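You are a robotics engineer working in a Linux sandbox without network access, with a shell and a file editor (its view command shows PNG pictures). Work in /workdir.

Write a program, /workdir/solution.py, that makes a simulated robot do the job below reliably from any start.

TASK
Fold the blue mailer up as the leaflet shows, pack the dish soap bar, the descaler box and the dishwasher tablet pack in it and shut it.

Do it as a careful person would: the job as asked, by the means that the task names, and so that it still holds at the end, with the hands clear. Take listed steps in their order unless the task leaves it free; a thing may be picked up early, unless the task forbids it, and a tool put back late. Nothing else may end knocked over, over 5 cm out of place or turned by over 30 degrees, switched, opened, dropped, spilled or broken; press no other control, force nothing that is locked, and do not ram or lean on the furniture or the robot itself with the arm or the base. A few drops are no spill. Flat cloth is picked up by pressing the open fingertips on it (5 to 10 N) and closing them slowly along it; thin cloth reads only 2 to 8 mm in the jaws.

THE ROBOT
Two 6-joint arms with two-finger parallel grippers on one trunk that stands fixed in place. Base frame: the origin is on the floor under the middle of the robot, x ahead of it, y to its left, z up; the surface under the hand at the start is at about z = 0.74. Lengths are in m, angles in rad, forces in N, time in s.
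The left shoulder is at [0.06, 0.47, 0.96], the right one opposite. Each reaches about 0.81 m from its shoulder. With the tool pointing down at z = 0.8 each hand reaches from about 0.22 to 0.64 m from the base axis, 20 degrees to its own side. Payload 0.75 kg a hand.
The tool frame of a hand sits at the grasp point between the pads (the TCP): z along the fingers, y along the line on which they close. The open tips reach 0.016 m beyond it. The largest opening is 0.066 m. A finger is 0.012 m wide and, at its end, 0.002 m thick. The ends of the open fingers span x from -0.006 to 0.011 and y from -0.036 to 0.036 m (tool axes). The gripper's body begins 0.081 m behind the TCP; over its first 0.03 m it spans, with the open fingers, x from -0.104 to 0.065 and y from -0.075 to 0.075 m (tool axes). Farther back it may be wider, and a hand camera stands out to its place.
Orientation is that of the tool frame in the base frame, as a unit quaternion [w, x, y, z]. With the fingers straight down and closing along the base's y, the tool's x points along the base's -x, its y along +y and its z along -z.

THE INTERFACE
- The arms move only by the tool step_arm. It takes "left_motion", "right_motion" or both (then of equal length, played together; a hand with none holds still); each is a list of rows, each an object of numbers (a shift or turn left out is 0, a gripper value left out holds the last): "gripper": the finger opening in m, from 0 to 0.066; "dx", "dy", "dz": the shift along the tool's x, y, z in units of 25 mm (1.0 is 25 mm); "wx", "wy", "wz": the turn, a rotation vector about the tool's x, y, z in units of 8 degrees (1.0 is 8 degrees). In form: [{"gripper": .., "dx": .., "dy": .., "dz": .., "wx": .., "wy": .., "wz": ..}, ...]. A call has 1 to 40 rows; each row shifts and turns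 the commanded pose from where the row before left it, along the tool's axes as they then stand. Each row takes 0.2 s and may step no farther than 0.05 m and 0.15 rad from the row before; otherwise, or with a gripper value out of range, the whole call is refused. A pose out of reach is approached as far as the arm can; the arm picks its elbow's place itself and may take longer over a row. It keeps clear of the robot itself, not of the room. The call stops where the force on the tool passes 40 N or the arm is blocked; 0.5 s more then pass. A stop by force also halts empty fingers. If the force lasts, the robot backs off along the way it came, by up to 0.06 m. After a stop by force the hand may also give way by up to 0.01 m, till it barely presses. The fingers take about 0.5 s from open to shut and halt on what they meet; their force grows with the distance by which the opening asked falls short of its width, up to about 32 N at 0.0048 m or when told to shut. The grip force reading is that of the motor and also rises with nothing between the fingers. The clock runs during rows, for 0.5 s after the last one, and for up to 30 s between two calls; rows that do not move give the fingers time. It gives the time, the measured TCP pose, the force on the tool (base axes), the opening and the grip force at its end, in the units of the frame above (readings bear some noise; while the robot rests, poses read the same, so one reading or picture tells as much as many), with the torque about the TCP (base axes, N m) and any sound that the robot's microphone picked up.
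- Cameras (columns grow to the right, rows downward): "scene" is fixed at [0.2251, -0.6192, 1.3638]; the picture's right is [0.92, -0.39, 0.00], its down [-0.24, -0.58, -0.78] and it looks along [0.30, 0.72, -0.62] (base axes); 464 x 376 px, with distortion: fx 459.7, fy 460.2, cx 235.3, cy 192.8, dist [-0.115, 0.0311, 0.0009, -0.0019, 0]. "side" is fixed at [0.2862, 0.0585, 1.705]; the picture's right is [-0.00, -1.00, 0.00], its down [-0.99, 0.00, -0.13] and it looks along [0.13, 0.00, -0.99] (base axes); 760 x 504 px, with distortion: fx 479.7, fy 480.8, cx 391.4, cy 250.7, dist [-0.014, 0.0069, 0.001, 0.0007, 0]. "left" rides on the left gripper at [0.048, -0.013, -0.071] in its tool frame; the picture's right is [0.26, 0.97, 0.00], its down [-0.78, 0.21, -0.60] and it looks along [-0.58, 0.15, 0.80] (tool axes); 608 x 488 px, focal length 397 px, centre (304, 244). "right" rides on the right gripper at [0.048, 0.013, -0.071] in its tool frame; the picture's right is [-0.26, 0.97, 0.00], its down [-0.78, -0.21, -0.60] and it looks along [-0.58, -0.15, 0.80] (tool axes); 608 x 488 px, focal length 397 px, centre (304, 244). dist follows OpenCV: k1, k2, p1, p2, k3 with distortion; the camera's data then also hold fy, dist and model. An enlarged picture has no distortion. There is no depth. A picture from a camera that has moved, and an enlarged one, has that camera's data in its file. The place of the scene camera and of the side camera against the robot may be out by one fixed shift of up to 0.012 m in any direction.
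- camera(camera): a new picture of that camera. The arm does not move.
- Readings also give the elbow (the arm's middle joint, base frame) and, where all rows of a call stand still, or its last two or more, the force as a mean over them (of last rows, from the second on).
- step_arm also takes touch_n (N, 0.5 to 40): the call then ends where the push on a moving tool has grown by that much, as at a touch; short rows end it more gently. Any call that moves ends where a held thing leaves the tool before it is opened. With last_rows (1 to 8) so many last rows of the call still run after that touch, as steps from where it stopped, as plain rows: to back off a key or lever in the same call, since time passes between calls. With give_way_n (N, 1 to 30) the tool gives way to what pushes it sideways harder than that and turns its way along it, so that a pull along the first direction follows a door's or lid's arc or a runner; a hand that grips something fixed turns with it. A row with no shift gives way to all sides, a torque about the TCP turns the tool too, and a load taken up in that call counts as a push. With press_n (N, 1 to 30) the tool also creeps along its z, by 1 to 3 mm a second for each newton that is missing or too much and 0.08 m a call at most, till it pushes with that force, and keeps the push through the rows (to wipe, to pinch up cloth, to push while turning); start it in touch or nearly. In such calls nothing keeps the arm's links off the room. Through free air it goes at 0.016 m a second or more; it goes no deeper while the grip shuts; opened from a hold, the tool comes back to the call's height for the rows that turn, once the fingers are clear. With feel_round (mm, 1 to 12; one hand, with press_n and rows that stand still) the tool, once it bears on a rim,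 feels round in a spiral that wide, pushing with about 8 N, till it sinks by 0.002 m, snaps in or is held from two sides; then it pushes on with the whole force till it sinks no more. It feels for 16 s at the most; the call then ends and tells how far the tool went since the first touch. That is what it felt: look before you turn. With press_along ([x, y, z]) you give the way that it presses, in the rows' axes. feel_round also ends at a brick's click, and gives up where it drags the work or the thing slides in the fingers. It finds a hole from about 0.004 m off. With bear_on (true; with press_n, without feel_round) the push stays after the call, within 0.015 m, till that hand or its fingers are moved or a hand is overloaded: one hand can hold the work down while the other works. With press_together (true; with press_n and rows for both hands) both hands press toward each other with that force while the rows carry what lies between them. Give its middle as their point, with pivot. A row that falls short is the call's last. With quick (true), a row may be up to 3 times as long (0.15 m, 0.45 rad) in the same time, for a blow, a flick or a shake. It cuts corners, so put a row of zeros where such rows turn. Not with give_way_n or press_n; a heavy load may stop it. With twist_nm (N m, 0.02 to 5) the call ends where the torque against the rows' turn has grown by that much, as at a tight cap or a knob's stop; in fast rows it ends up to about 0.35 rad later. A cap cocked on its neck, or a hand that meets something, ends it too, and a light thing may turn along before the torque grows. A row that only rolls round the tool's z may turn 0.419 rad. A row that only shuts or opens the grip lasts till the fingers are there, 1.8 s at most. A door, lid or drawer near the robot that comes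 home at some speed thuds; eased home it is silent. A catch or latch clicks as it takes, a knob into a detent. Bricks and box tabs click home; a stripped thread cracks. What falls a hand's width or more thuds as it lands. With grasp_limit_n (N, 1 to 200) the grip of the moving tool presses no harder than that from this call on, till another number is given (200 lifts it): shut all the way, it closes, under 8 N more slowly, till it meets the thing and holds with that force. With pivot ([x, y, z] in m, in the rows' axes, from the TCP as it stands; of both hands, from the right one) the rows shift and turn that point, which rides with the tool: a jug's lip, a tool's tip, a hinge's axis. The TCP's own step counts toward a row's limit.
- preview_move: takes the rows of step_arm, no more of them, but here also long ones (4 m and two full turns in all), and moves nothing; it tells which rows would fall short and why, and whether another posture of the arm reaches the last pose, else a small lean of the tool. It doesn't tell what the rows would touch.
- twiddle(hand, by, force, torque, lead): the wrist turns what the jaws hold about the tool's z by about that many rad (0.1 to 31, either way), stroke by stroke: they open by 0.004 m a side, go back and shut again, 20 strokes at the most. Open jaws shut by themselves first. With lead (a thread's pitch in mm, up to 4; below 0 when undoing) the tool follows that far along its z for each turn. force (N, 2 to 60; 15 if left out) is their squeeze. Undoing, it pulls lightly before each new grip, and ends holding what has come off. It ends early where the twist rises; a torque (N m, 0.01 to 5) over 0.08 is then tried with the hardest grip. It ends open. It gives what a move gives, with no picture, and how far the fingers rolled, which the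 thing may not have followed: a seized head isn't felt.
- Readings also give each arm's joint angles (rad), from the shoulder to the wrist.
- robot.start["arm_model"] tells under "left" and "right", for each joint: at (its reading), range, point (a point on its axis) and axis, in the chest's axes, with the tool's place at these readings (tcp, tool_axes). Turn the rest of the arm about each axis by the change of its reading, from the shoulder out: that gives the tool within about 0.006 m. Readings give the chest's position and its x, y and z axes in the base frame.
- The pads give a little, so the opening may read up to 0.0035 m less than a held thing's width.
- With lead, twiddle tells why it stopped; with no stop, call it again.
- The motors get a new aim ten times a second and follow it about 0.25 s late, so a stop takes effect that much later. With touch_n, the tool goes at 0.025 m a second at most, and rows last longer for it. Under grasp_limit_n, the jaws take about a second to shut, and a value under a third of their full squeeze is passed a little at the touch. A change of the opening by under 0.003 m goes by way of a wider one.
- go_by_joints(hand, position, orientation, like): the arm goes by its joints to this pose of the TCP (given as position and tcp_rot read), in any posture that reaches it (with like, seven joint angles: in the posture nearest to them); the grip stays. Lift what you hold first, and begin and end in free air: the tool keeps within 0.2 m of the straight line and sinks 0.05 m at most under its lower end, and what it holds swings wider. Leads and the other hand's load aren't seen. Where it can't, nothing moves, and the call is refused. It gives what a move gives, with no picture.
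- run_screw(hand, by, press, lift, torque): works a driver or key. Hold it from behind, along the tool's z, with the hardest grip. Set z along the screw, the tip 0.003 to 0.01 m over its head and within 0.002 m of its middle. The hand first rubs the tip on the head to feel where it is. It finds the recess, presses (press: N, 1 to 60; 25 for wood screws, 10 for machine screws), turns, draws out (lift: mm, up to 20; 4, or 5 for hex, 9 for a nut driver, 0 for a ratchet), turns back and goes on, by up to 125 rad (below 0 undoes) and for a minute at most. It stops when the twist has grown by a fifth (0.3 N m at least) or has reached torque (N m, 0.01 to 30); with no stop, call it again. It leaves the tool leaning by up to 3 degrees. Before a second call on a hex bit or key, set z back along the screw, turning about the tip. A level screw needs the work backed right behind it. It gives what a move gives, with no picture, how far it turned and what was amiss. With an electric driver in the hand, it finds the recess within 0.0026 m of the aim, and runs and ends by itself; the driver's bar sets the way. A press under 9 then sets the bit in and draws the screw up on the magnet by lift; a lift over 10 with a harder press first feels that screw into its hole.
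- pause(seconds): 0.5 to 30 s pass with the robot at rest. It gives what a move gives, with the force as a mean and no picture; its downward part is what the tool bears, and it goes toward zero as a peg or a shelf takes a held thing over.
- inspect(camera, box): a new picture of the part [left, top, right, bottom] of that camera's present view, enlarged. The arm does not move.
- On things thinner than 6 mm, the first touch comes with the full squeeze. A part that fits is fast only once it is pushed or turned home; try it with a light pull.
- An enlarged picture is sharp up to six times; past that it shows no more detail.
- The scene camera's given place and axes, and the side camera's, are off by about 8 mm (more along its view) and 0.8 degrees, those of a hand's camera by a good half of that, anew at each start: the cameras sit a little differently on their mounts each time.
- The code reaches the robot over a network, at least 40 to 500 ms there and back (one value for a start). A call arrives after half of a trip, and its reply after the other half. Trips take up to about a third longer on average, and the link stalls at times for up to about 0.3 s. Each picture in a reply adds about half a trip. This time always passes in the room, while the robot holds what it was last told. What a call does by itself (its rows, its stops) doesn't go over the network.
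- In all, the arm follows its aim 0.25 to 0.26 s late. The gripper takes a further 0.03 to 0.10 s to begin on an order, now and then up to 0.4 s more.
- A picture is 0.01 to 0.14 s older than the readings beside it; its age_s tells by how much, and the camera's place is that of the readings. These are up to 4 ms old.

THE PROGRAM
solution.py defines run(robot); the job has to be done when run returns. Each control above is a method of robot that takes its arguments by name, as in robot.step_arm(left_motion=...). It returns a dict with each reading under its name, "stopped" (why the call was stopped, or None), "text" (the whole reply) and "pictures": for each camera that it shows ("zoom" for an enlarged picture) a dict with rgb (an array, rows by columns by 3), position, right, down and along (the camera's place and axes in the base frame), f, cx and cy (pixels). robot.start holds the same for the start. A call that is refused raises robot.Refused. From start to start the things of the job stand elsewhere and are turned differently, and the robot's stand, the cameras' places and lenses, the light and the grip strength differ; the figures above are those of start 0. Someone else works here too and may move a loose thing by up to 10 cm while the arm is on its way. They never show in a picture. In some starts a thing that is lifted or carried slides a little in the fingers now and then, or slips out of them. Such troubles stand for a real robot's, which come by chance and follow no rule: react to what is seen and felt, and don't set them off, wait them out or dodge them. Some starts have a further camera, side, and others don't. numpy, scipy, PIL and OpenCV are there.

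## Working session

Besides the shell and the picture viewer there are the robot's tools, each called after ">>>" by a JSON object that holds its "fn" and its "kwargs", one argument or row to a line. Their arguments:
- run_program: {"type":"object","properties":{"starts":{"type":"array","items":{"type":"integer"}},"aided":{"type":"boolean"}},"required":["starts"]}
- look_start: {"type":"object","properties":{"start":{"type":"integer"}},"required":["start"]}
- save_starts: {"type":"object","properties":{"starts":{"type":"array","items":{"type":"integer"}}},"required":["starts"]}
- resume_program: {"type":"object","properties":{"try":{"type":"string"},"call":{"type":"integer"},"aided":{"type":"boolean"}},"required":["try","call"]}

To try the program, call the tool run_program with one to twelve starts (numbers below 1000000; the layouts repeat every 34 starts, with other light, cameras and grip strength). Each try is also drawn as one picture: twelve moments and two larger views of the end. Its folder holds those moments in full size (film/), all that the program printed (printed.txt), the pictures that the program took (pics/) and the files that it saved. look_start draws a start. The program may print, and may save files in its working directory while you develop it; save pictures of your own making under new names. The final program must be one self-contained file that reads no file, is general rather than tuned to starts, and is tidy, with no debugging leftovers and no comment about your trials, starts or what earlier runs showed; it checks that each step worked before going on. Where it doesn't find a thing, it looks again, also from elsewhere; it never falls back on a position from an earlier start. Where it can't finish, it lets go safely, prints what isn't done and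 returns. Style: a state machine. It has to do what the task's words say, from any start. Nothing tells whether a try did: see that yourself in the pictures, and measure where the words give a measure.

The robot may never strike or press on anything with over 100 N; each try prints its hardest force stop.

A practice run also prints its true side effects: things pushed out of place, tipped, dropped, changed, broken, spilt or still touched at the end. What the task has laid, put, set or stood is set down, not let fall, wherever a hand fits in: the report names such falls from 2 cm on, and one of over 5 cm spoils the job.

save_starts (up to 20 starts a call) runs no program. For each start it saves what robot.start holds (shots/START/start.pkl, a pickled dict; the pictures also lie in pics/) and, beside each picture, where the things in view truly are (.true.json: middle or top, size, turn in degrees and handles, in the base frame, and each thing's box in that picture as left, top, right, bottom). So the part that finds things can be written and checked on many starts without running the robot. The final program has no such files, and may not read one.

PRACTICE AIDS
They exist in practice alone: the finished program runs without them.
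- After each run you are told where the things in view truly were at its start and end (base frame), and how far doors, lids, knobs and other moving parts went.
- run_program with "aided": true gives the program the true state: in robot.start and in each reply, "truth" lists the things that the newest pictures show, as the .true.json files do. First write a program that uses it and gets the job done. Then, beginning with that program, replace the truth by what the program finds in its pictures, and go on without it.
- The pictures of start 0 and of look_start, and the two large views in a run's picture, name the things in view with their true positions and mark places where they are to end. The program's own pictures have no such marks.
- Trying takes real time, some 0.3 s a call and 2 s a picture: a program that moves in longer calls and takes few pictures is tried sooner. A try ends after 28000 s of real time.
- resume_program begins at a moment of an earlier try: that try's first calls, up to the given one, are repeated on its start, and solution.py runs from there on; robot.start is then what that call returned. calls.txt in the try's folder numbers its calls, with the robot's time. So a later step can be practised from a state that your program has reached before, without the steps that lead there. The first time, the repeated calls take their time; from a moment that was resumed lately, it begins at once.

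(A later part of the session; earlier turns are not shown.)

```bash
cd /workdir; cat dev/base.py dev/kin.py dev/arm.py
```

```text
import numpy as np, cv2, json, pickle, time
from scipy.spatial.transform import Rotation as Rot
HANDS=("left","right")
def unit(v):
    v=np.asarray(v,float); return v/np.linalg.norm(v)
def rotv(w): return Rot.from_rotvec(w).as_matrix()
def logr(R): return Rot.from_matrix(R).as_rotvec()
def pose(R,p):
    T=np.eye(4); T[:3,:3]=R; T[:3,3]=p; return T
def inv(T): return pose(T[:3,:3].T,-T[:3,:3].T@T[:3,3])
def read_pose(r,h):
    q=r[h+"_tcp_rot"]; return pose(Rot.from_quat([q[1],q[2],q[3],q[0]]).as_matrix(),r[h+"_position"])
def frame(z,x):
    z=unit(z); x=np.asarray(x,float); x=unit(x-z*(x@z)); return np.stack([x,np.cross(z,x),z],1)
def blend(A,B,s): return pose(A[:3,:3]@rotv(s*logr(A[:3,:3].T@B[:3,:3])),A[:3,3]+s*(B[:3,3]-A[:3,3]))
def line(A,B,step=0.03,turn=0.13):
    n=int(np.ceil(max(np.linalg.norm(B[:3,3]-A[:3,3])/step,np.linalg.norm(logr(A[:3,:3].T@B[:3,:3]))/turn,1)))
    return [blend(A,B,(i+1)/n) for i in range(n)]
class Raw:
    def __init__(s,robot):
        s.robot=robot; s.r=robot.start; s.cmd={h:read_pose(s.r,h) for h in HANDS}; s.log=[]
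    def play(s,paths,grip={},**kw):
        n=max(len(p) for p in paths.values()); rows={}
        for h,p in paths.items():
            p=list(p)+[p[-1]]*(n-len(p)); out=[]; A=s.cmd[h]
            for B in p:
                D=inv(A)@B; d=D[:3,3]/0.025; w=logr(D[:3,:3])/np.radians(8)
                out.append(dict(zip(("dx","dy","dz","wx","wy","wz"),map(float,[*d,*w])))); A=B
            if h in grip: out[0]["gripper"]=grip[h]
            rows[h+"_motion"]=out; s.cmd[h]=A
        for i in range(0,n,40):
            s.r=s.robot.step_arm(**{k:v[i:i+40] for k,v in rows.items()},**kw)
            if s.r["stopped"]: print("STOP",s.r["stopped"]); break
        s.log.append(dict(cmd=dict(s.cmd),r={k:v for k,v in s.r.items() if k!="pictures"}))
        return s.r
    def go(s,step=0.04,grip={},opts={},**t):
        return s.play({h:line(s.cmd[h],T,step) for h,T in t.items()},grip,**opts)
    def pic(s,cam,box=None):
        r=s.robot.camera(camera=cam) if box is None else s.robot.inspect(camera=cam,box=box)
        p=r["pictures"][cam if box is None else "zoom"]
        s.log.append(dict(cam=cam,pic=p,cmd=dict(s.cmd),r={k:v for k,v in s.r.items() if k!="pictures"},truth=r.get("truth")))
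        return p
    def save(s): pickle.dump(s.log,open("log.pkl","wb"))
def boxof(c,P,half):
    P=np.asarray(P)-c["position"]; z=P@c["along"]; u=P@c["right"]/z*c["f"]+c["cx"]; v=P@c["down"]/z*c["f"]+c["cy"]; k=half/z*c["f"]
    a=c["rgb"].shape[1]/c["rgb"].shape[0]
    return [int(u-k*a),int(v-k),int(u+k*a),int(v+k)]
class Kin:
    """Forward and inverse kinematics of one arm, from the model that the robot gives."""
    USED=[0,1,3,4,5,6]
    def __init__(s,start,hand):
        m=start["arm_model"][hand]; C=np.array(start["chest axes"],float).T; c=np.array(start["chest position"],float)
        pick=lambda k: np.array(m[k],float)[s.USED]
        s.at,s.range=pick("at"),pick("range")
        s.point=pick("point")@C.T+c; s.axis=pick("axis")@C.T; s.axis/=np.linalg.norm(s.axis,axis=1)[:,None]
        s.tool=pose(Rot.from_matrix(C@np.array(m["tool_axes"]).T).as_matrix(),C@m["tcp"]+c)
        s.K=np.array([[[0,-z,y],[z,0,-x],[-y,x,0]] for x,y,z in s.axis]); s.KK=s.K@s.K
    def chain(s,q):
        d=(q-s.at)[:,None,None]; Rs=np.eye(3)+np.sin(d)*s.K+(1-np.cos(d))*s.KK
        R,p=np.eye(3),np.zeros(3); pts=[]; axs=[]
        for Ri,c,a in zip(Rs,s.point,s.axis):
            pts.append(R@c+p); axs.append(R@a); p=p+R@(c-Ri@c); R=R@Ri
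        return pose(R,p)@s.tool,np.array(pts),np.array(axs)
    def fk(s,q): return s.chain(q)[0]
    def jac(s,q):
        T,pts,axs=s.chain(q); return T,np.vstack([np.cross(axs,T[:3,3]-pts).T,axs.T])
    def ik(s,T,q,n=30):
        q=np.array(q,float)
        for _ in range(n):
            A,J=s.jac(q); e=np.r_[T[:3,3]-A[:3,3],logr(T[:3,:3]@A[:3,:3].T)]
            if np.abs(e).max()<2e-5: break
            d=np.linalg.solve(J.T@J+1e-5*np.eye(6),J.T@e); q=q+d*min(1,0.4/np.abs(d).max())
        return q,np.abs(e).max()
    def margin(s,q): return min((q-s.range[:,0]).min(),(s.range[:,1]-q).min())
LAG=np.radians([0.25,0.27,0.24,0.12,0.15,0.3]); SAG=np.radians([0,1.0,0.98,3.5,0.7,0])
STIFF=np.array([45,265,227,12,60,12.])
class Arm:
    """One arm: what it reads, where it truly is and what it was last told."""
    def __init__(s,start,hand):
        s.hand=hand; s.kin=Kin(start,hand); s.off=np.zeros(6); s.gain=np.zeros(6); s.mount=np.eye(4); s.mid=np.radians([50,25,110,0,45,0])
        s.read(start); s.resync()
    def read(s,r):
        s.q,_=s.kin.ik(read_pose(r,s.hand),np.array(r[s.hand+"_joint angles"])[Kin.USED])
        s.force=np.array(r[s.hand+"_force"]); s.opening=r[s.hand+"_opening"]
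    def resync(s): s.qc=s.q.copy(); s.qd=s.q.copy(); s.side=np.zeros(6); s.trim=np.zeros(6); s.load=np.zeros(3)
    def real(s,q): return q+s.off+s.gain*(q-s.mid)
    def at(s,q): return s.kin.fk(s.real(q))
    @property
    def T(s): return s.at(s.q)
    @property
    def aim(s): return s.at(s.qd)
    def solve(s,T,q):
        r,e=s.kin.ik(T,s.real(q)); return (r-s.off+s.gain*s.mid)/(1+s.gain),e
    def joints(s,path):
        q=s.qd; out=[]
        for T in path:
            q,e=s.solve(T,q)
            if e>1e-3 or s.kin.margin(q)<0.03: raise RuntimeError(f"{s.hand} out of reach {np.round(T[:3,3],3)} {np.degrees(q).round()}")
            out.append(q)
        return out
    def order(s,q):
        T,pts,axs=s.kin.chain(q); lever=lambda p:np.cross(axs,p-pts)
        weight=0.6*lever(pts[2])[:,2]*(np.arange(6)<2)+1.12*lever(pts[4])[:,2]*(np.arange(6)<3)+lever(apply(T,[-0.05,0,-0.12]))[:,2]
        give=SAG*weight+lever(T[:3,3])@s.load/STIFF
        return q+give+s.side*(LAG+0.41*np.abs(SAG*weight)*(np.arange(6)<3))+s.trim
    def rows(s,qs,load=None):
        out=[]; f0=s.load; f1=f0 if load is None else np.asarray(load,float); A=s.kin.fk(s.qc)
        for i,q in enumerate(qs):
            s.side=np.clip(s.side+(q-s.qd)/0.002,-1,1); s.qd=q; s.load=f0+(f1-f0)*(i+1)/len(qs)
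            s.qc=s.order(q)
            B=s.kin.fk(s.qc); D=inv(A)@B; A=B
            out.append(dict(zip(("dx","dy","dz","wx","wy","wz"),map(float,[*D[:3,3]/0.025,*logr(D[:3,:3])/np.radians(8)]))))
        return out
def dense(qs,arm,step,turn):
    out=[]; a=arm.qd
    for b in qs:
        n=max(1,int(np.ceil(np.abs(b-a).max()/0.22)))
        while True:
            part=[a+(b-a)*i/n for i in range(n+1)]; Ts=[arm.kin.fk(q) for q in part]; Ds=[inv(A)@B for A,B in zip(Ts,Ts[1:])]
            over=max(max(np.linalg.norm(D[:3,3])/step,np.linalg.norm(logr(D[:3,:3]))/turn) for D in Ds)
            if over<=1.02: break
            n=max(n+1,int(n*over))
        out+=part[1:]; a=b
    return out
class Body:
    def __init__(s,robot):
        s.robot=robot; s.r=robot.start; s.arm={h:Arm(robot.start,h) for h in HANDS}; s.log=[]
    def take(s,r):
        s.r=r
        for a in s.arm.values(): a.read(r)
    def run(s,qs,grip={},load={},step=0.03,turn=0.11,**kw):
        qs={h:dense(v,s.arm[h],step,turn) for h,v in qs.items()}; n=max(map(len,qs.values())); rows={}
        for h,v in qs.items():
            rows[h+"_motion"]=s.arm[h].rows(v+[v[-1]]*(n-len(v)),load.get(h))
            if h in grip: rows[h+"_motion"][0]["gripper"]=grip[h]
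        for i in range(0,n,40):
            s.take(s.robot.step_arm(**{k:v[i:i+40] for k,v in rows.items()},**kw))
            if s.r["stopped"]:
                print("STOP",s.r["stopped"])
                for a in s.arm.values(): a.resync()
                raise RuntimeError("stopped")
        s.log.append(dict(q={h:(a.q,a.qd,a.qc) for h,a in s.arm.items()},r={k:v for k,v in s.r.items() if k!="pictures"}))
    def move(s,paths,step=0.02,**kw):
        qs={}
        for h,p in paths.items():
            a=s.arm[h]; A=a.aim; full=[]
            for B in (p if isinstance(p,list) else [p]): full+=line(A,B,step,0.1); A=B
            qs[h]=a.joints(full)
        s.run(qs,**kw)
    def swing(s,targets,**kw):
        qs={}
        for h,T in targets.items():
            a=s.arm[h]; qs[h]=[best_joints(a,T)]
        s.run(qs,**kw)
    def anchor(s,h,q):
        a=s.arm[h]; a.resync(); qc=a.order(q); T=a.kin.fk(qc); x,y,z,w=Rot.from_matrix(T[:3,:3]).as_quat()
        s.take(s.robot.go_by_joints(hand=h,position=list(map(float,T[:3,3])),orientation=[w,x,y,z],like=list(map(float,np.insert(qc,2,0)))))
        a.qc=qc; a.qd=q.copy()
    def learn(s,*hands):
        for h in hands:
            a=s.arm[h]; a.trim=a.trim+np.where(np.abs(a.side)>0.9,0.5*(a.qd-a.q),0)
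    def settle(s,*hands,n=2,tol=0.001):
        for _ in range(n):
            todo=[h for h in hands if np.linalg.norm(s.arm[h].T[:3,3]-s.arm[h].aim[:3,3])>tol]
            if not todo: break
            for h in todo:
                a=s.arm[h]; e=a.qd-a.q; s.learn(h); a.side=np.where(np.abs(e)>0.001,np.sign(e),0)
            s.run({h:[s.arm[h].qd] for h in todo})
    def pic(s,cam,box=None,label=""):
        r=s.robot.camera(camera=cam) if box is None else s.robot.inspect(camera=cam,box=box)
        p=r["pictures"][cam if box is None else "zoom"]
        s.log.append(dict(cam=cam,pic=p,label=label,T={h:a.T for h,a in s.arm.items()},q={h:(a.q,a.qd,a.qc) for h,a in s.arm.items()},g={h:a.opening for h,a in s.arm.items()},truth=r.get("truth")))
        return p
    def save(s): pickle.dump(s.log,open("log.pkl","wb"))
def best_joints(a,T):
    best=None
    for roll in (0,1.3,-1.3):
        for spin in (0,2,-2):
            q,e=a.solve(T,np.array([0.9,0.4,1.8,roll,0.9,spin]))
            if q[4]<0: q=q+[0,0,0,np.pi,-2*q[4],np.pi]
            q[[3,5]]=(q[[3,5]]+np.pi)%(2*np.pi)-np.pi; q,e=a.solve(T,q)
            if e<1e-3 and a.kin.margin(q)>0.03: return q
    raise RuntimeError(f"{a.hand} cannot reach {np.round(T[:3,3],3)} {np.degrees(q).round()}")
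TIP=np.array([0.0035,0,0.016])
def tool(tip,z,x,dy=0.0):
    """Tool pose with the fingertip (dy to the side, for an open hand) at tip; mm."""
    R=frame(z,x); return pose(R,np.asarray(tip,float)/1000-R@(TIP+[0,dy/1000,0]))
def sd(a): return np.sin(np.radians(a))
def cd(a): return np.cos(np.radians(a))
```

```bash
cd /workdir; cat dev/x.py dev/e11.py tools/mk.py
```

```text
np.set_printoptions(precision=1,suppress=True,linewidth=200)
class X(Body):
    dyl=0
    def __init__(s,robot):
        super().__init__(robot)
        s.arm["left"].off=np.radians([-1.0,-0.1,0.1,2.0,0.4,-2.6]); s.arm["right"].off=np.radians([-0.2,0.2,-0.4,0.2,0.7,-4.2])
        s.W=pose(rotv([0,0,YAW22]),[*C22,0.74]); s.cams=pickle.loads(CAMS)
    def tip(s,h,dy=0): return apply(inv(s.W)@s.arm[h].T,TIP+[0,dy/1000,0])*1000
    def snap(s,label,P=(0,0,30),half=130,cam="side",dy=0):
        c=s.cams[cam]; box=boxof(c,apply(s.W,np.array(P)/1000),half/1000); s.pic(cam,box,label); s.say(label,s.log[-1]["truth"],dy)
    def say(s,label,truth=None,dy=0):
        o=[]
        for t in truth or []:
            n=t["name"][12:]
            if t["name"]=="blue mailer": o.insert(0,"M%s y%d t%d"%(np.round(apply(inv(s.W),t["centre"])*1000).astype(int),t["yaw"]+90,t["tilt"]))
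            elif "now" in t and abs(t["now"])>=1.5: o.append(n.replace("left ","L").replace("right ","R").replace(" wall","").replace("wall ","").replace("lid wing","wing")+"=%.0f"%t["now"])
        f=lambda v:" ".join("%.0f"%u for u in v)
        print(label,"L",f(s.tip("left",s.dyl)),"/",f(s.arm["left"].force),"R",f(s.tip("right",dy)),"/",f(s.arm["right"].force),"|"," ".join(sorted(o)))
    def mv(s,step=0.02,grip={},load={},opts={},**p): s.move({h:[s.W@T for T in (v if isinstance(v,list) else [v])] for h,v in p.items()},step,grip=grip,load=load,**opts)
    def sw(s,grip={},**p): s.swing({h:s.W@T for h,T in p.items()},grip=grip)
def grab(b,T,f=8,g=None):
    """put hands down (tool poses by height) and press"""
    b.sw(grip={h:0 if g is None else g for h in T},**{h:t(50) for h,t in T.items()}); b.learn(*T)
    b.mv(**{h:t(9) for h,t in T.items()}); b.settle(*T,n=1); b.mv(step=0.003,**{h:t(2.8) for h,t in T.items()})
    b.mv(load={h:[0,0,-f] for h in T},**{h:t(2.8) for h,t in T.items()})
def release(b,*hands,up=50):
    b.move({h:b.arm[h].aim for h in hands},load={h:[0,0,0] for h in hands}); b.move({h:pose(np.eye(3),[0,0,up/1000])@b.arm[h].aim for h in hands})
DRY=False
def rehome(b):
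    if DRY and b.W[0,3]<0.33: b.W=pose(np.eye(3),[0.365,0.025,0.74])
    b.pic("side",boxof(b.cams["side"],b.W[:3,3],0.15),"rehome"); t=[t for t in b.log.pop()["truth"] or [] if t["name"]=="blue mailer"]
    if t: b.W=pose(rotv([0,0,np.radians(t[0]["yaw"]+90)]),[*t[0]["centre"][:2],0.74]); print("home",t[0]["centre"],t[0]["yaw"])
def lean(k,t): return [0,-k*sd(t),-cd(t)]
def run(robot):
    b=X(robot)
    try: go(b)
    finally: b.save()
class Count:
    def __init__(s,robot,n): s._r=robot; s.n=n; s.start=robot.start; s.Refused=robot.Refused
    def __getattr__(s,k):
        f=getattr(s._r,k)
        def g(*a,**kw): s.n+=1; return f(*a,**kw)
        return g
def freeze(b):
    d={k:v for k,v in b.__dict__.items() if k not in("robot","log","r","arm","cams")}
    return pickle.dumps((b.robot.n,d,{h:{k:v for k,v in a.__dict__.items() if k!="kin"} for h,a in b.arm.items()}))
def run(robot):
    robot=Count(robot,0); st=robot.start
    if STATE: robot.start={**pickle.loads(START0),**{k:v for k,v in st.items() if k!="arm_model"}}
    b=X(robot); marks={}
    if STATE:
        robot.n,d,arms=pickle.loads(STATE); b.__dict__.update(d)
        for h in HANDS: b.arm[h].__dict__.update(arms[h])
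    try:
        for f in STEPS[FIRST:]:
            marks[f.__name__]=freeze(b); f(b)
        marks["end"]=freeze(b)
    except RuntimeError as e: print("ERR",e)
    finally:
        b.save(); pickle.dump(marks,open("marks.pkl","wb")); print("marks",{k:pickle.loads(v)[0] for k,v in marks.items()})
HAND={1:"left",-1:"right"}
def side(k,x,u,z,e,g=66,az=0,roll=0,flip=1):
    """hand of side k, pointing inward at elevation e; the lower fingertip at (x,k*u,z)"""
    d=[sd(az)*cd(e),-k*cd(az)*cd(e),-sd(e)]; R=frame(d,[-flip,0,0])@rotv([0,0,np.radians(k*roll)])
    return tool([x,k*u,z],d,R[:,0],k*flip*g/2)
def span(k,x,u,z,t): return tool([x,k*u,z+5*sd(t)],lean(k,t),[0,k,0])
def go1(b,k,path,load=None,g=None,step=0.02,**kw):
    h=HAND[k]; b.mv(step=step,grip={} if g is None else {h:g/1000},load={} if load is None else {h:load},opts=kw,**{h:path})
def sw1(b,k,T,g=None): h=HAND[k]; b.sw(grip={} if g is None else {h:g/1000},**{h:T}); b.learn(h)
def hold2(b,k,x,u,t,f): grab(b,{HAND[k]:lambda z:span(k,x,u,z,t)},f,0.066)
def look(b,label,k=-1,P=(0,0,40),half=170,g=66,cam="side"):
    b.dyl=g/2 if k==1 else 0; b.snap(label,P,half,cam,dy=-g/2 if k==-1 else 0)
def truth_of(b,name,P):
    b.pic("side",boxof(b.cams["side"],P,0.12)); t=[t for t in b.log.pop()["truth"] or [] if t["name"]==name]
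    return t[0] if t else dict(centre=P,yaw=0)
def carry(b,k,name,P,to,yaw):
    t=truth_of(b,name,P); h=HAND[k]; a=t["yaw"]%180+90
    def at(p,a,z): return pose(frame([0,0,-1],[cd(a),sd(a),0]),[p[0],p[1],0.74+z/1000])
    a=(a+90-180+k*-40+90)%180-90+180+k*40
    b.swing({h:at(t["centre"],a,80)},grip={h:0.066}); b.learn(h); b.move({h:at(t["centre"],a,19)}); b.move({h:b.arm[h].aim},grip={h:0.0})
    b.move({h:[at(t["centre"],a,70),at(to,yaw,70),at(to,yaw,20)]}); b.move({h:b.arm[h].aim},grip={h:0.066}); b.move({h:at(to,yaw,90)})
def pry(b,k,x,hinge,r,peak=25,e=33,N=6):
    h=HAND[k]; u=hinge+r; tip=lambda:b.tip(h,k*33)*[1,k,1]; go1(b,k,side(k,x,u+7,8,e)); b.settle(h)
    for attempt in range(4):
        go1(b,k,[side(k,x,u+5,3,e),side(k,x,u+3,0.5,e)],step=0.003); go1(b,k,side(k,x,u+3,0.5,e),load=[0,0,-3]); go1(b,k,[side(k,x,u,0.5,e)]*2,load=[0,-k*N,-3])
        p=tip(); f=b.arm[h].force; at=lambda a:side(k,p[0],p[1]-r+r*cd(a),0.8+r*sd(a),e)
        go1(b,k,[at(peak*i/4) for i in (1,2,3,4)],load=[0,-k*N*0.5,-1]); p1=tip(); f1=b.arm[h].force
        u=max(u,p[1]+1); look(b,"pried",k)
        go1(b,k,[side(k,x,u+5,r*sd(peak)*0.7,e),side(k,x,u+10,8,e),side(k,x,u+7,1.5,e)],load=[0,0,0])
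        go1(b,k,side(k,x,u-7,1.5,e),step=0.004,load=[0,-k*1,0]); p2=tip(); print("  push",p,f,"top",p1,f1,"probe",p2,b.arm[h].force)
        if p2[1]<u-3 and p2[2]<2.4: return
        go1(b,k,side(k,x,u+7,6,e))
    raise RuntimeError("no lift")
def holdB(x,t): return lambda z:tool([x,0,z+5*sd(t)],[sd(t),0,-cd(t)],[1,0,0])
def ready(b):
    for k in (1,-1): h=HAND[k]; b.anchor(h,best_joints(b.arm[h],b.W@span(k,0,130,120,20)))
def drag(b):
    at=lambda dx:{HAND[k]:(lambda z,k=k:span(k,dx,130,z,20)) for k in (1,-1)}
    grab(b,at(0),6,0.066); b.mv(step=0.015,**{h:t(2.8) for h,t in at(60).items()}); release(b,*HANDS,up=80); b.mv(**{h:pose(np.eye(3),[0,0.08*k,0.1])@at(60)[h](50) for k,h in HAND.items()}); rehome(b)
def park(b):
    carry(b,-1,"dishwasher tablet pack",[0.476,-0.189,0.748],[0.26,-0.30],180)
def wedge(b,k,s,r,hinge,end,peak,f,e=33,N=5):
    h=HAND[k]; at=lambda a,u:side(k,s*(45.5+r*cd(a)+4*sd(a)),u,0.5+r*sd(a),e); tip=lambda:b.tip(h,k*33)*[1,k,1]
    go1(b,k,[at(1.5,end-10),at(1,hinge+4)],step=0.01,load=[0,-k*2,0])
    go1(b,k,[at(0,hinge-1),at(0,hinge-4),at(0,hinge-5)],load=[0,-k*N,-1]); look(b,"wedged",k)
    go1(b,k,[at(2,hinge-5),at(5,hinge-6)],load=[0,-k*3,f])
    go1(b,k,[at(a,hinge-6) for a in np.arange(10,peak+1,10)],load=[-s*f*sd(peak),0,f*cd(peak)]); b.take(b.robot.pause(seconds=3)); look(b,"heaved",k)
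    go1(b,k,[at(a,hinge-6) for a in np.arange(peak-10,peak/2-15,-10)],load=[0,0,0]); go1(b,k,at(peak/2-14,end+25)); look(b,"off",k)
def hold3(b,k,T,f,g=66):
    h=HAND[k]; a=b.arm[h]
    if a.load[2]<-1: b.move({h:a.aim},load={h:[0,0,0]}); b.move({h:pose(np.eye(3),[0,0,0.012])@a.aim})
    up=pose(np.eye(3),[0,0,max(0,0.74+0.04-a.aim[2,3])])@a.aim; near=np.linalg.norm(a.aim[:3,3]-(b.W@T(0))[:3,3])<0.06
    if near: b.move({h:[up,b.W@T(25)]},grip={h:g/1000})
    else:
        b.move({h:pose(np.eye(3),[0,0,max(0,0.74+0.11-a.aim[2,3])])@a.aim}); sw1(b,k,T(95),g)
    go1(b,k,T(9)); b.settle(h,n=1); go1(b,k,T(2.8),step=0.003); go1(b,k,T(2.8),load=[0,0,-f])
def hB(k,x,u,t): return lambda z:tool([x,k*u,z+5*sd(t)],[sd(t),0,-cd(t)],[1,0,0])
def hC(k,x,u,t): return lambda z:span(k,x,u,z,t)
def stroke(b,k,s,R,a0,a1,f,e0,g=0,wait=4):
    def at(a,u=None):
        r=np.interp(a,[30,140],R); e=np.interp(a,[90,150],[e0,40 if g==0 else e0]); d=1+5*sd(a)
        return side(k,s*(45.5+r*cd(a)+d*sd(a)),np.interp(a,[40,100],[73,64]) if u is None else u,1.4+r*sd(a)-d*cd(a),e,g)
    go1(b,k,at(a0,150),g=g); go1(b,k,at(a0))
    go1(b,k,[at(a) for a in np.arange(a0+10,91,10)],load=[-s*f,0,0]); look(b,"mid",k,g=g)
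    go1(b,k,[at(a) for a in np.linspace(100,a1,5)],load=[-s*f*sd(a1),0,f*cd(a1)]); b.take(b.robot.pause(seconds=wait)); look(b,"peak",k,g=g)
    go1(b,k,[at(a) for a in np.arange(a1-10,a1*0.55-25,-10)],load=[0,0,0],step=0.03); go1(b,k,at(a1*0.55-20,150)); look(b,"off",k,g=g)
def push_front(b,k,a0,a1,t=8,wait=4):
    h=HAND[k]; r=53
    def at(a,up=0): d=2+4*sd(a); return tool([-(45.5+r*cd(a)+d*sd(a)),0,1.4+r*sd(a)-d*cd(a)+up],[sd(t),0,-cd(t)],[-1,0,0])
    b.move({h:pose(np.eye(3),[0,0,0.08])@b.arm[h].aim}); sw1(b,k,at(a0-25,70),66); go1(b,k,at(a0-25))
    go1(b,k,[at(a) for a in np.arange(a0-15,91,10)],load=[3,0,0]); look(b,"mid",k,g=0)
    go1(b,k,[at(a) for a in np.linspace(100,a1,5)],load=[3*sd(a1),0,3*cd(a1)-1]); b.take(b.robot.pause(seconds=wait)); look(b,"peak",k,g=0)
    go1(b,k,[at(a) for a in np.arange(a1-10,55,-10)],load=[0,0,0],step=0.03); go1(b,k,at(60,70)); look(b,"off",k,g=0)
def angle(b,name,P=(0,0,30)):
    for cam in ("side","scene"):
        b.pic(cam,boxof(b.cams[cam],apply(b.W,np.array(P)/1000),0.15)); T=b.log.pop()["truth"] or []
        t=[t["now"] for t in T if t["name"]=="blue mailer "+name]
        if t: return t[0]
def roll_back(b,k,a0,a1,r=172,wait=4):
    h=HAND[k]
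    def at(a,u=52,be=0):
        rad=np.array([cd(a),0,sd(a)]); return tool(np.array([45.5,k*u,1.4])+r*rad,np.array([0,-k*cd(be),0])-sd(be)*rad,rad)
    b.move({h:pose(np.eye(3),[0,k*0.03,0.09])@b.arm[h].aim}); sw1(b,k,at(a0+4,165),66); go1(b,k,at(a0+2)); go1(b,k,[at(a0+2)]*2,g=0); look(b,"gripped",k,g=0); print(b.arm[h].opening)
    go1(b,k,[at(a) for a in np.linspace(a0+6,90,10)],step=0.03); look(b,"mid",k,g=0)
    go1(b,k,[at(a) for a in np.linspace(96,a1,9)],step=0.03); b.take(b.robot.pause(seconds=wait)); look(b,"peak",k,g=0)
    go1(b,k,[at(a) for a in np.linspace(a1-6,84,10)],step=0.03); go1(b,k,[at(84)]*2,g=66); go1(b,k,at(84,165)); look(b,"off",k,g=0)
def shift(b,k,T,x,y,yaw,f):
    """with the hand holding lightly at T, drag the blank to a new pose and press"""
    h=HAND[k]; W=pose(rotv([0,0,np.radians(yaw)]),[x,y,0.74]); n=int(max(abs(np.degrees(logr(W[:3,:3].T@b.W[:3,:3])[2]))/3,np.linalg.norm(W[:3,3]-b.W[:3,3])/0.015))+1
    b.move({h:[blend(b.W,W,(i+1)/n)@T(2.8) for i in range(n)]}); b.W=W; go1(b,k,T(2.8),load=[0,0,-f])
def err(b,h): a=b.arm[h]; return (b.W[:3,:3].T@(apply(a.T,TIP)-apply(a.aim,TIP)))*1000
def front1(b):
    sw1(b,-1,side(-1,-72,135,60,33),66); hold3(b,1,hC(1,12,5,28),19); pry(b,-1,-72,79.9,41); wedge(b,-1,-1,50,79.9,121,80,3)
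def front2(b):
    hold3(b,1,hC(1,150,10,30),16); rehome(b); push_front(b,-1,45,138)
def back1(b):
    go1(b,-1,side(-1,-60,170,110,60)); go1(b,-1,side(-1,72,150,40,33)); hold3(b,1,hC(1,4,5,28),19,50); rehome(b); pry(b,-1,72,79.9,41); wedge(b,-1,1,50,79.9,121,60,3)
def back2(b):
    hold3(b,1,hC(1,0,175,28),6); shift(b,1,hC(1,0,175,28),0.378,0.0,-8,20); rehome(b); roll_back(b,-1,angle(b,"back wall") or 30,146)
STEPS=[front1,front2,back1,back2]
"""mk.py dev/eN.py [run mark [first_step]]"""
import sys,pickle,numpy as np,glob
TP=pickle.load(open('/workdir/tmp/true_pose.pkl','rb')); st=pickle.load(open('/workdir/shots/22/start.pkl','rb'))
cams={k:{**v,'rgb':np.zeros((v['rgb'].shape[0]//8,v['rgb'].shape[1]//8,0),'u1')} for k,v in st['pictures'].items()}
src=''.join(open(f'/workdir/dev/{f}.py').read() for f in ('base','kin','model','arm','x'))
src+=f"YAW22={TP[22][0]}; C22={[float(v) for v in TP[22][1]/1000]}; CAMS={pickle.dumps(cams)!r}\nSTART0={pickle.dumps({k:v for k,v in st.items() if k!='pictures'})!r}\n"+open(sys.argv[1]).read()
if len(sys.argv)>2:
    d=glob.glob(f'/workdir/runs/{int(sys.argv[2]):03d}*')[0]; s=pickle.load(open(d+'/marks.pkl','rb'))[sys.argv[3]]
    src+=f"STATE={s!r}\nFIRST=[f.__name__ for f in STEPS].index({sys.argv[-1]!r})\n"; print('resume',d.split('/')[-1],'call',pickle.loads(s)[0])
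else: src+="STATE=None; FIRST=0\n"
open('/workdir/solution.py','w').write(src)
```

```bash
cd /workdir; cat dev/model.py dev/shape.py tools/dry.py tools/show.py
```

```text
THICK=0.0028
def mirrored(pts): return pts+[(x,-y) for x,y in pts[::-1]]
def panel_table():
    """name: parent, outline and a point and the axis of its crease, in mm on the flat blank (x to the lid, y to the left)."""
    t={"base":(None,mirrored([(-45.55,83.3),(45.55,83.3)]),(0,0),(1,0)),
       "front":("base",mirrored([(-97,2),(-101,8.5),(-107.8,11.3),(-107.8,79.9),(-45.55,79.9)]),(-45.55,0),(0,1)),
       "back":("base",mirrored([(45.55,79.9),(108.4,79.9)]),(45.55,0),(0,-1)),
       "lid":("back",mirrored([(108.4,72.3),(196,72.3)]),(108.4,0),(0,-1)),
       "tuck":("lid",mirrored([(196,67.2),(230,67.2),(239,65.5),(246.3,60.6),(251,53.5),(252.7,45)]),(196,0),(0,-1))}
    ear=[(49,79.9),(49,116.6),(53.2,121),(90.3,121),(104.9,96),(106,79.9)]
    for n,k in (("left",1),("right",-1)):
        for name,parent,pts,y in (
            ("outer","base",[(-45.5,83.3),(-46.7,89.5),(-46.7,146.3),(46.7,146.3),(46.7,89.5),(45.5,83.3)],83.3),
            ("top",n+" outer",[(-42.4,146.3),(-42.3,153.15),(42.3,153.15),(42.4,146.3)],146.3),
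            ("inner",n+" top",[(-42.3,153.15),(-39.2,213.9),(39.2,213.9),(42.3,153.15)],153.15),
            ("back ear","back",ear,79.9),("front ear","front",[(-x,y) for x,y in ear[::-1]],79.9),
            ("wing","lid",[(111.7,72.3),(112.8,81),(117.2,92.8),(124.9,104),(136.5,116.2),(148.5,125.6),(170.2,125.6),(189.6,72.3)],72.3)):
            t[n+" "+name]=(parent,[(a,k*b) for a,b in pts[::k]],(0,k*y),(k,0))
    return t
PANELS=panel_table(); NAMES=list(PANELS); HINGES=NAMES[1:]
def panel_poses(angles):
    """Pose of each panel (flat-blank coordinates to mailer frame, whose origin is in the base's mid plane); angles in degrees."""
    out={"base":np.eye(4)}
    for n in HINGES:
        parent,_,c,a=PANELS[n]; c=np.array([*c,0])/1000; R=rotv(np.array([*a,0])*np.radians(angles.get(n,0)))
        out[n]=out[parent]@pose(R,c-R@c)
    return out
def apply(T,P): return np.asarray(P)@T[:3,:3].T+T[:3,3]
def rim_samples(step=0.003):
    """Points on the cut edges: panel, place and outward normal."""
    polys={n:np.float32(PANELS[n][1]) for n in NAMES}; out=[]
    for n,p in polys.items():
        for a,b in zip(p,np.roll(p,-1,0)):
            L=np.linalg.norm(b-a); d=(b-a)/L; nrm=np.array([-d[1],d[0]]); k=max(1,int(L/1000/step))
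            for u in (np.arange(k)+0.5)/k:
                q=a+u*(b-a); o=q+0.8*nrm
                if not any(cv2.pointPolygonTest(v,tuple(map(float,o)),False)>=0 for v in polys.values()) and not (abs(q[0])<12 and abs(q[1])>213):
                    out.append((NAMES.index(n),*q/1000,*nrm))
    for k in (1,-1):
        for x in np.arange(-9,10,3.0):
            out+=[(0,x/1000,k*0.074,0,k),(0,x/1000,k*0.0794,0,-k)]
        out+=[(0,e*0.011,k*0.0767,-e,0) for e in (1,-1)]
    return np.array(out)
RIM=rim_samples()
class Cam:
    def __init__(s,pic):
        s.rgb=pic["rgb"]; s.T=pose(Rot.from_matrix(np.stack([pic["right"],pic["down"],pic["along"]],1)).as_matrix(),pic["position"])
        s.f=np.array([pic["f"],pic.get("fy",pic["f"])]); s.c=np.array([pic["cx"],pic["cy"]])-0.5; s.dist=pic.get("dist")
    def project(s,P,T=None):
        T=s.T if T is None else T; Q=(np.asarray(P)-T[:3,3])@T[:3,:3]; z=np.maximum(Q[...,2:],1e-3); n=Q[...,:2]/z
        if s.dist is not None:
            k1,k2,p1,p2,k3=s.dist; x,y=n[...,0],n[...,1]; r=np.minimum(x*x+y*y,1.2); g=1+r*(k1+r*(k2+r*k3))
            n=np.stack([x*g+2*p1*x*y+p2*(r+2*x*x),y*g+p1*(r+2*y*y)+2*p2*x*y],-1)
        return n*s.f+s.c
def sample(img,uv):
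    uv=np.float32(uv); sh=uv.shape[:-1]; uv=uv.reshape(sh[0],-1,2)
    return cv2.remap(img,uv[...,0],uv[...,1],cv2.INTER_LINEAR,borderValue=0).reshape(*sh,*img.shape[2:])
def nudge(T,d): return pose(rotv(d[3:])@T[:3,:3],T[:3,3]+d[:3])
def fit_flat(cam,M,T=None,reaches=(40,25,12,6,4,3,3),keep=None):
    """Camera pose from the outline of the flat blank at M."""
    T=cam.T if T is None else T; T0=T; im=cam.rgb.astype("f4"); blue=cv2.GaussianBlur(im[...,2]-0.6*im[...,0],(0,0),0.7)
    isblue=cv2.GaussianBlur(((im[...,2]-im[...,0])>0.2*im[...,2]+8).astype("f4"),(0,0),0.7); warm=cv2.GaussianBlur((im[...,0]-im[...,2]>12).astype("f4"),(0,0),0.7)
    rim=RIM if keep is None else RIM[np.isin(RIM[:,0],[NAMES.index(n) for n in keep])]
    P=apply(M,np.c_[rim[:,1:3],np.full(len(rim),THICK/2)]); N=np.c_[rim[:,3:5],np.zeros(len(rim))]@M[:3,:3].T; D=np.cross(N,M[:3,2])
    h,w=blue.shape
    for reach in reaches:
        uv=cam.project(P,T); t=cam.project(P+1e-4*D,T)-uv; n=np.c_[-t[:,1],t[:,0]]; n/=np.linalg.norm(n,axis=1)[:,None]+1e-12
        n*=np.sign(((cam.project(P+1e-4*N,T)-uv)*n).sum(1))[:,None]
        ks=np.arange(-reach-2,reach+2.1,0.5); G=uv[:,None]+ks[None,:,None]*n[:,None]
        pr=sample(blue,G); g=pr[:,:-4]-pr[:,4:]; C=G[:,2:-2]
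        ok=(sample(isblue,C-2.5*n[:,None])>0.5)&(np.maximum(sample(warm,C+3*n[:,None]),sample(warm,C+6*n[:,None]))>0.5)
        sc=np.where(ok,g,0)*(1-0.5*np.abs(ks[2:-2])/(reach+1)); i=np.clip(sc.argmax(1),1,g.shape[1]-2); j=np.arange(len(i))
        a,b,c=g[j,i-1],g[j,i],g[j,i+1]; off=ks[2:-2][i]+0.5*np.clip(0.5*(a-c)/np.minimum(a-2*b+c,-1e-3),-1,1)
        use=(sc.max(1)>10)&(uv[:,0]>3)&(uv[:,0]<w-4)&(uv[:,1]>3)&(uv[:,1]<h-4)
        if use.sum()<15: return T0,0,9
        E=(uv+off[:,None]*n)[use]; Pu=P[use]; nu=n[use]
        for _ in range(4):
            f=lambda A:((cam.project(Pu,A)-E)*nu).sum(1)
            r=f(T); J=np.stack([(f(nudge(T,1e-5*e))-r)/1e-5 for e in np.eye(6)],1); sg=max(reach/5,0.6); W=1/(1+(r/sg)**2)/sg**2
            Pr=np.diag(1/np.r_[[0.01]*3,[0.06]*3]**2); d0=np.r_[T[:3,3]-T0[:3,3],logr(T[:3,:3]@T0[:3,:3].T)]
            T=nudge(T,-np.linalg.solve(J.T@(J*W[:,None])+Pr,J.T@(W*r)+Pr@d0))
    return T,int((np.abs(r)<1).sum()),float(np.median(np.abs(r)))
def flat_pose(x,y,yaw): return pose(rotv([0,0,yaw]),[x,y,0.74+THICK/2])
def block(x,y,z,step=8):
    g=[np.linspace(a,b,int(abs(b-a)/step)+2) for a,b in (x,y,z)]; P=np.stack(np.meshgrid(*g,indexing="ij"),-1); m=np.ones(P.shape[:3],bool); m[1:-1,1:-1,1:-1]=False
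    return P[m]
def finger_points():
    out=[]
    for z in np.r_[16,13,10,np.arange(6,-82,-5.0)]:
        x0=np.interp(z,[-81,-66,-58,16],[-22,-29,-28,-1.5]); x1=np.interp(z,[-81,-62,-52,-36,16],[16,27,27,17,8.5])
        y0=np.interp(z,[-81,16],[6,0]); y1=np.interp(z,[-81,-42,16],[27,24,1.8])
        out+=[(x,y,z) for x in np.linspace(x0,x1,5) for y in (y0,y1)]
    return np.array(out)
FINGER=finger_points()
TRUNK=np.vstack([block((-25,15),(-75,75),(-110,-81)),block((15,30),(-45,45),(-110,-81)),block((-104,-55),(-22,22),(-145,-83)),block((-55,-25),(-18,18),(-135,-105)),block((-32,28),(-30,30),(-230,-110),12)])
def hand_points(hand,opening):
    """Points on the gripper's surface, in the tool frame."""
    f=FINGER+[0,500*opening,0]; y=13 if hand=="right" else -13
    return np.vstack([f,f*[1,-1,1],TRUNK,block((42,65),(y-12,y+12),(-90,-65))])/1000
import sys,pickle,numpy as np,io,contextlib,os
os.chdir('/workdir/tmp')
exec(open('/workdir/solution.py').read()); exec(open('/workdir/dev/shape.py').read()); from scipy.spatial import cKDTree
TR={h:[] for h in HANDS}; ARMS={}; _o=Arm.order
def order(s,q): TR[s.hand].append(q); ARMS[s.hand]=s; return _o(s,q)
Arm.order=order
class Mock:
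    class Refused(Exception): pass
    def __init__(s,n):
        s.start=pickle.load(open(f'/workdir/shots/{n}/start.pkl','rb')); s.r=dict(s.start); s.K={h:Kin(s.start,h) for h in HANDS}
        s.T={h:read_pose(s.r,h) for h in HANDS}; s.t=0; s.n=0; s.last=None
    def step_arm(s,**kw):
        s.n+=1; s.t+=0.6+0.2*max(len(v) for k,v in kw.items() if k.endswith('motion'))
        tr={h:[s.T[h]] for h in HANDS}
        for h in HANDS:
            for row in kw.get(h+'_motion',[]):
                d=np.array([row.get(k,0) for k in ('dx','dy','dz')])*0.025; w=np.array([row.get(k,0) for k in ('wx','wy','wz')])*np.radians(8)
                assert np.linalg.norm(d)<=0.05 and np.linalg.norm(w)<=0.15,(s.n,h,d,w)
                q=TR[h].pop(0); s.T[h]=ARMS[h].at(q); T=s.K[h].fk(q)
                if abs(q[4])<0.2: print('  near singular',s.n,h,np.degrees(q).round(),file=sys.stderr)
                tr[h].append(s.T[h])
                if 'gripper' in row: s.r[h+'_opening']=row['gripper']
                x,y,z,w=Rot.from_matrix(T[:3,:3]).as_quat(); s.r[h+'_position']=T[:3,3].copy(); s.r[h+'_tcp_rot']=[w,x,y,z]; s.r[h+'_joint angles']=np.insert(q,2,0)
        gap=9;plate=9;low=9
        for i in range(1,max(map(len,tr.values()))):
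            P=[apply(tr[h][min(i,len(tr[h])-1)],hand_points(h,s.r[h+'_opening'])) for h in HANDS]; A=np.vstack(P)
            gap=min(gap,cKDTree(P[0]).query(P[1],distance_upper_bound=0.05)[0].min()); plate=min(plate,np.maximum(A[:,0]-0.175,A[:,2]-0.83).min()); low=min(low,A[:,2].min()-0.74)
        if gap<0.015 or plate<0.012 or low<-0.003:
            import traceback; print('  call',s.n,[f.name+':%d'%f.lineno for f in traceback.extract_stack()[2:4]],'gap %.0f plate %.0f low %.0f'%(gap*1e3,plate*1e3,low*1e3),file=sys.stderr)
        return dict(s.r)
    def go_by_joints(s,hand,position,orientation,like=None): return s.step_arm(**{hand+'_motion':[{}]})
    def pause(s,seconds): s.t+=seconds; return dict(s.r)
    def camera(s,camera): return {'pictures':s.start['pictures']}
    def inspect(s,camera,box): return {'pictures':{'zoom':s.start['pictures'][camera]}}
m=Mock(int(sys.argv[1]) if len(sys.argv)>1 else 22); DRY=True
if globals().get('STATE'):
    for h,a in pickle.loads(STATE)[2].items():
        m.T[h]=m.K[h].fk(a['qd']+a['off']); T=m.K[h].fk(a['qd']); x,y,z,w=Rot.from_matrix(T[:3,:3]).as_quat()
        m.r.update({h+'_opening':a['opening'],h+'_position':T[:3,3],h+'_tcp_rot':[w,x,y,z],h+'_joint angles':np.insert(a['qd'],2,0)})
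o=io.StringIO()
with contextlib.redirect_stdout(o): run(m)
print(*[l for l in o.getvalue().split('\n') if l.startswith('ERR')])
print('dry ok',m.n,'calls',round(m.t),'s')
import sys,pickle,glob,os
sys.path.insert(0,'/workdir/tools'); from mont import mont
d=sorted(glob.glob('/workdir/runs/*'),key=os.path.getmtime)[-1]
W=int(sys.argv[1]) if len(sys.argv)>1 else 4
L=[l for l in pickle.load(open(d+'/log.pkl','rb')) if 'pic' in l]
if len(sys.argv)>2: L=eval('L['+sys.argv[2]+']')
w=min(1600//W,600)
mont([l['pic']['rgb'][:,:,::-1] for l in L],'/workdir/tmp/a.png',W,(w,int(w*0.81)),[l['label'] for l in L]); print(d,len(L))
```

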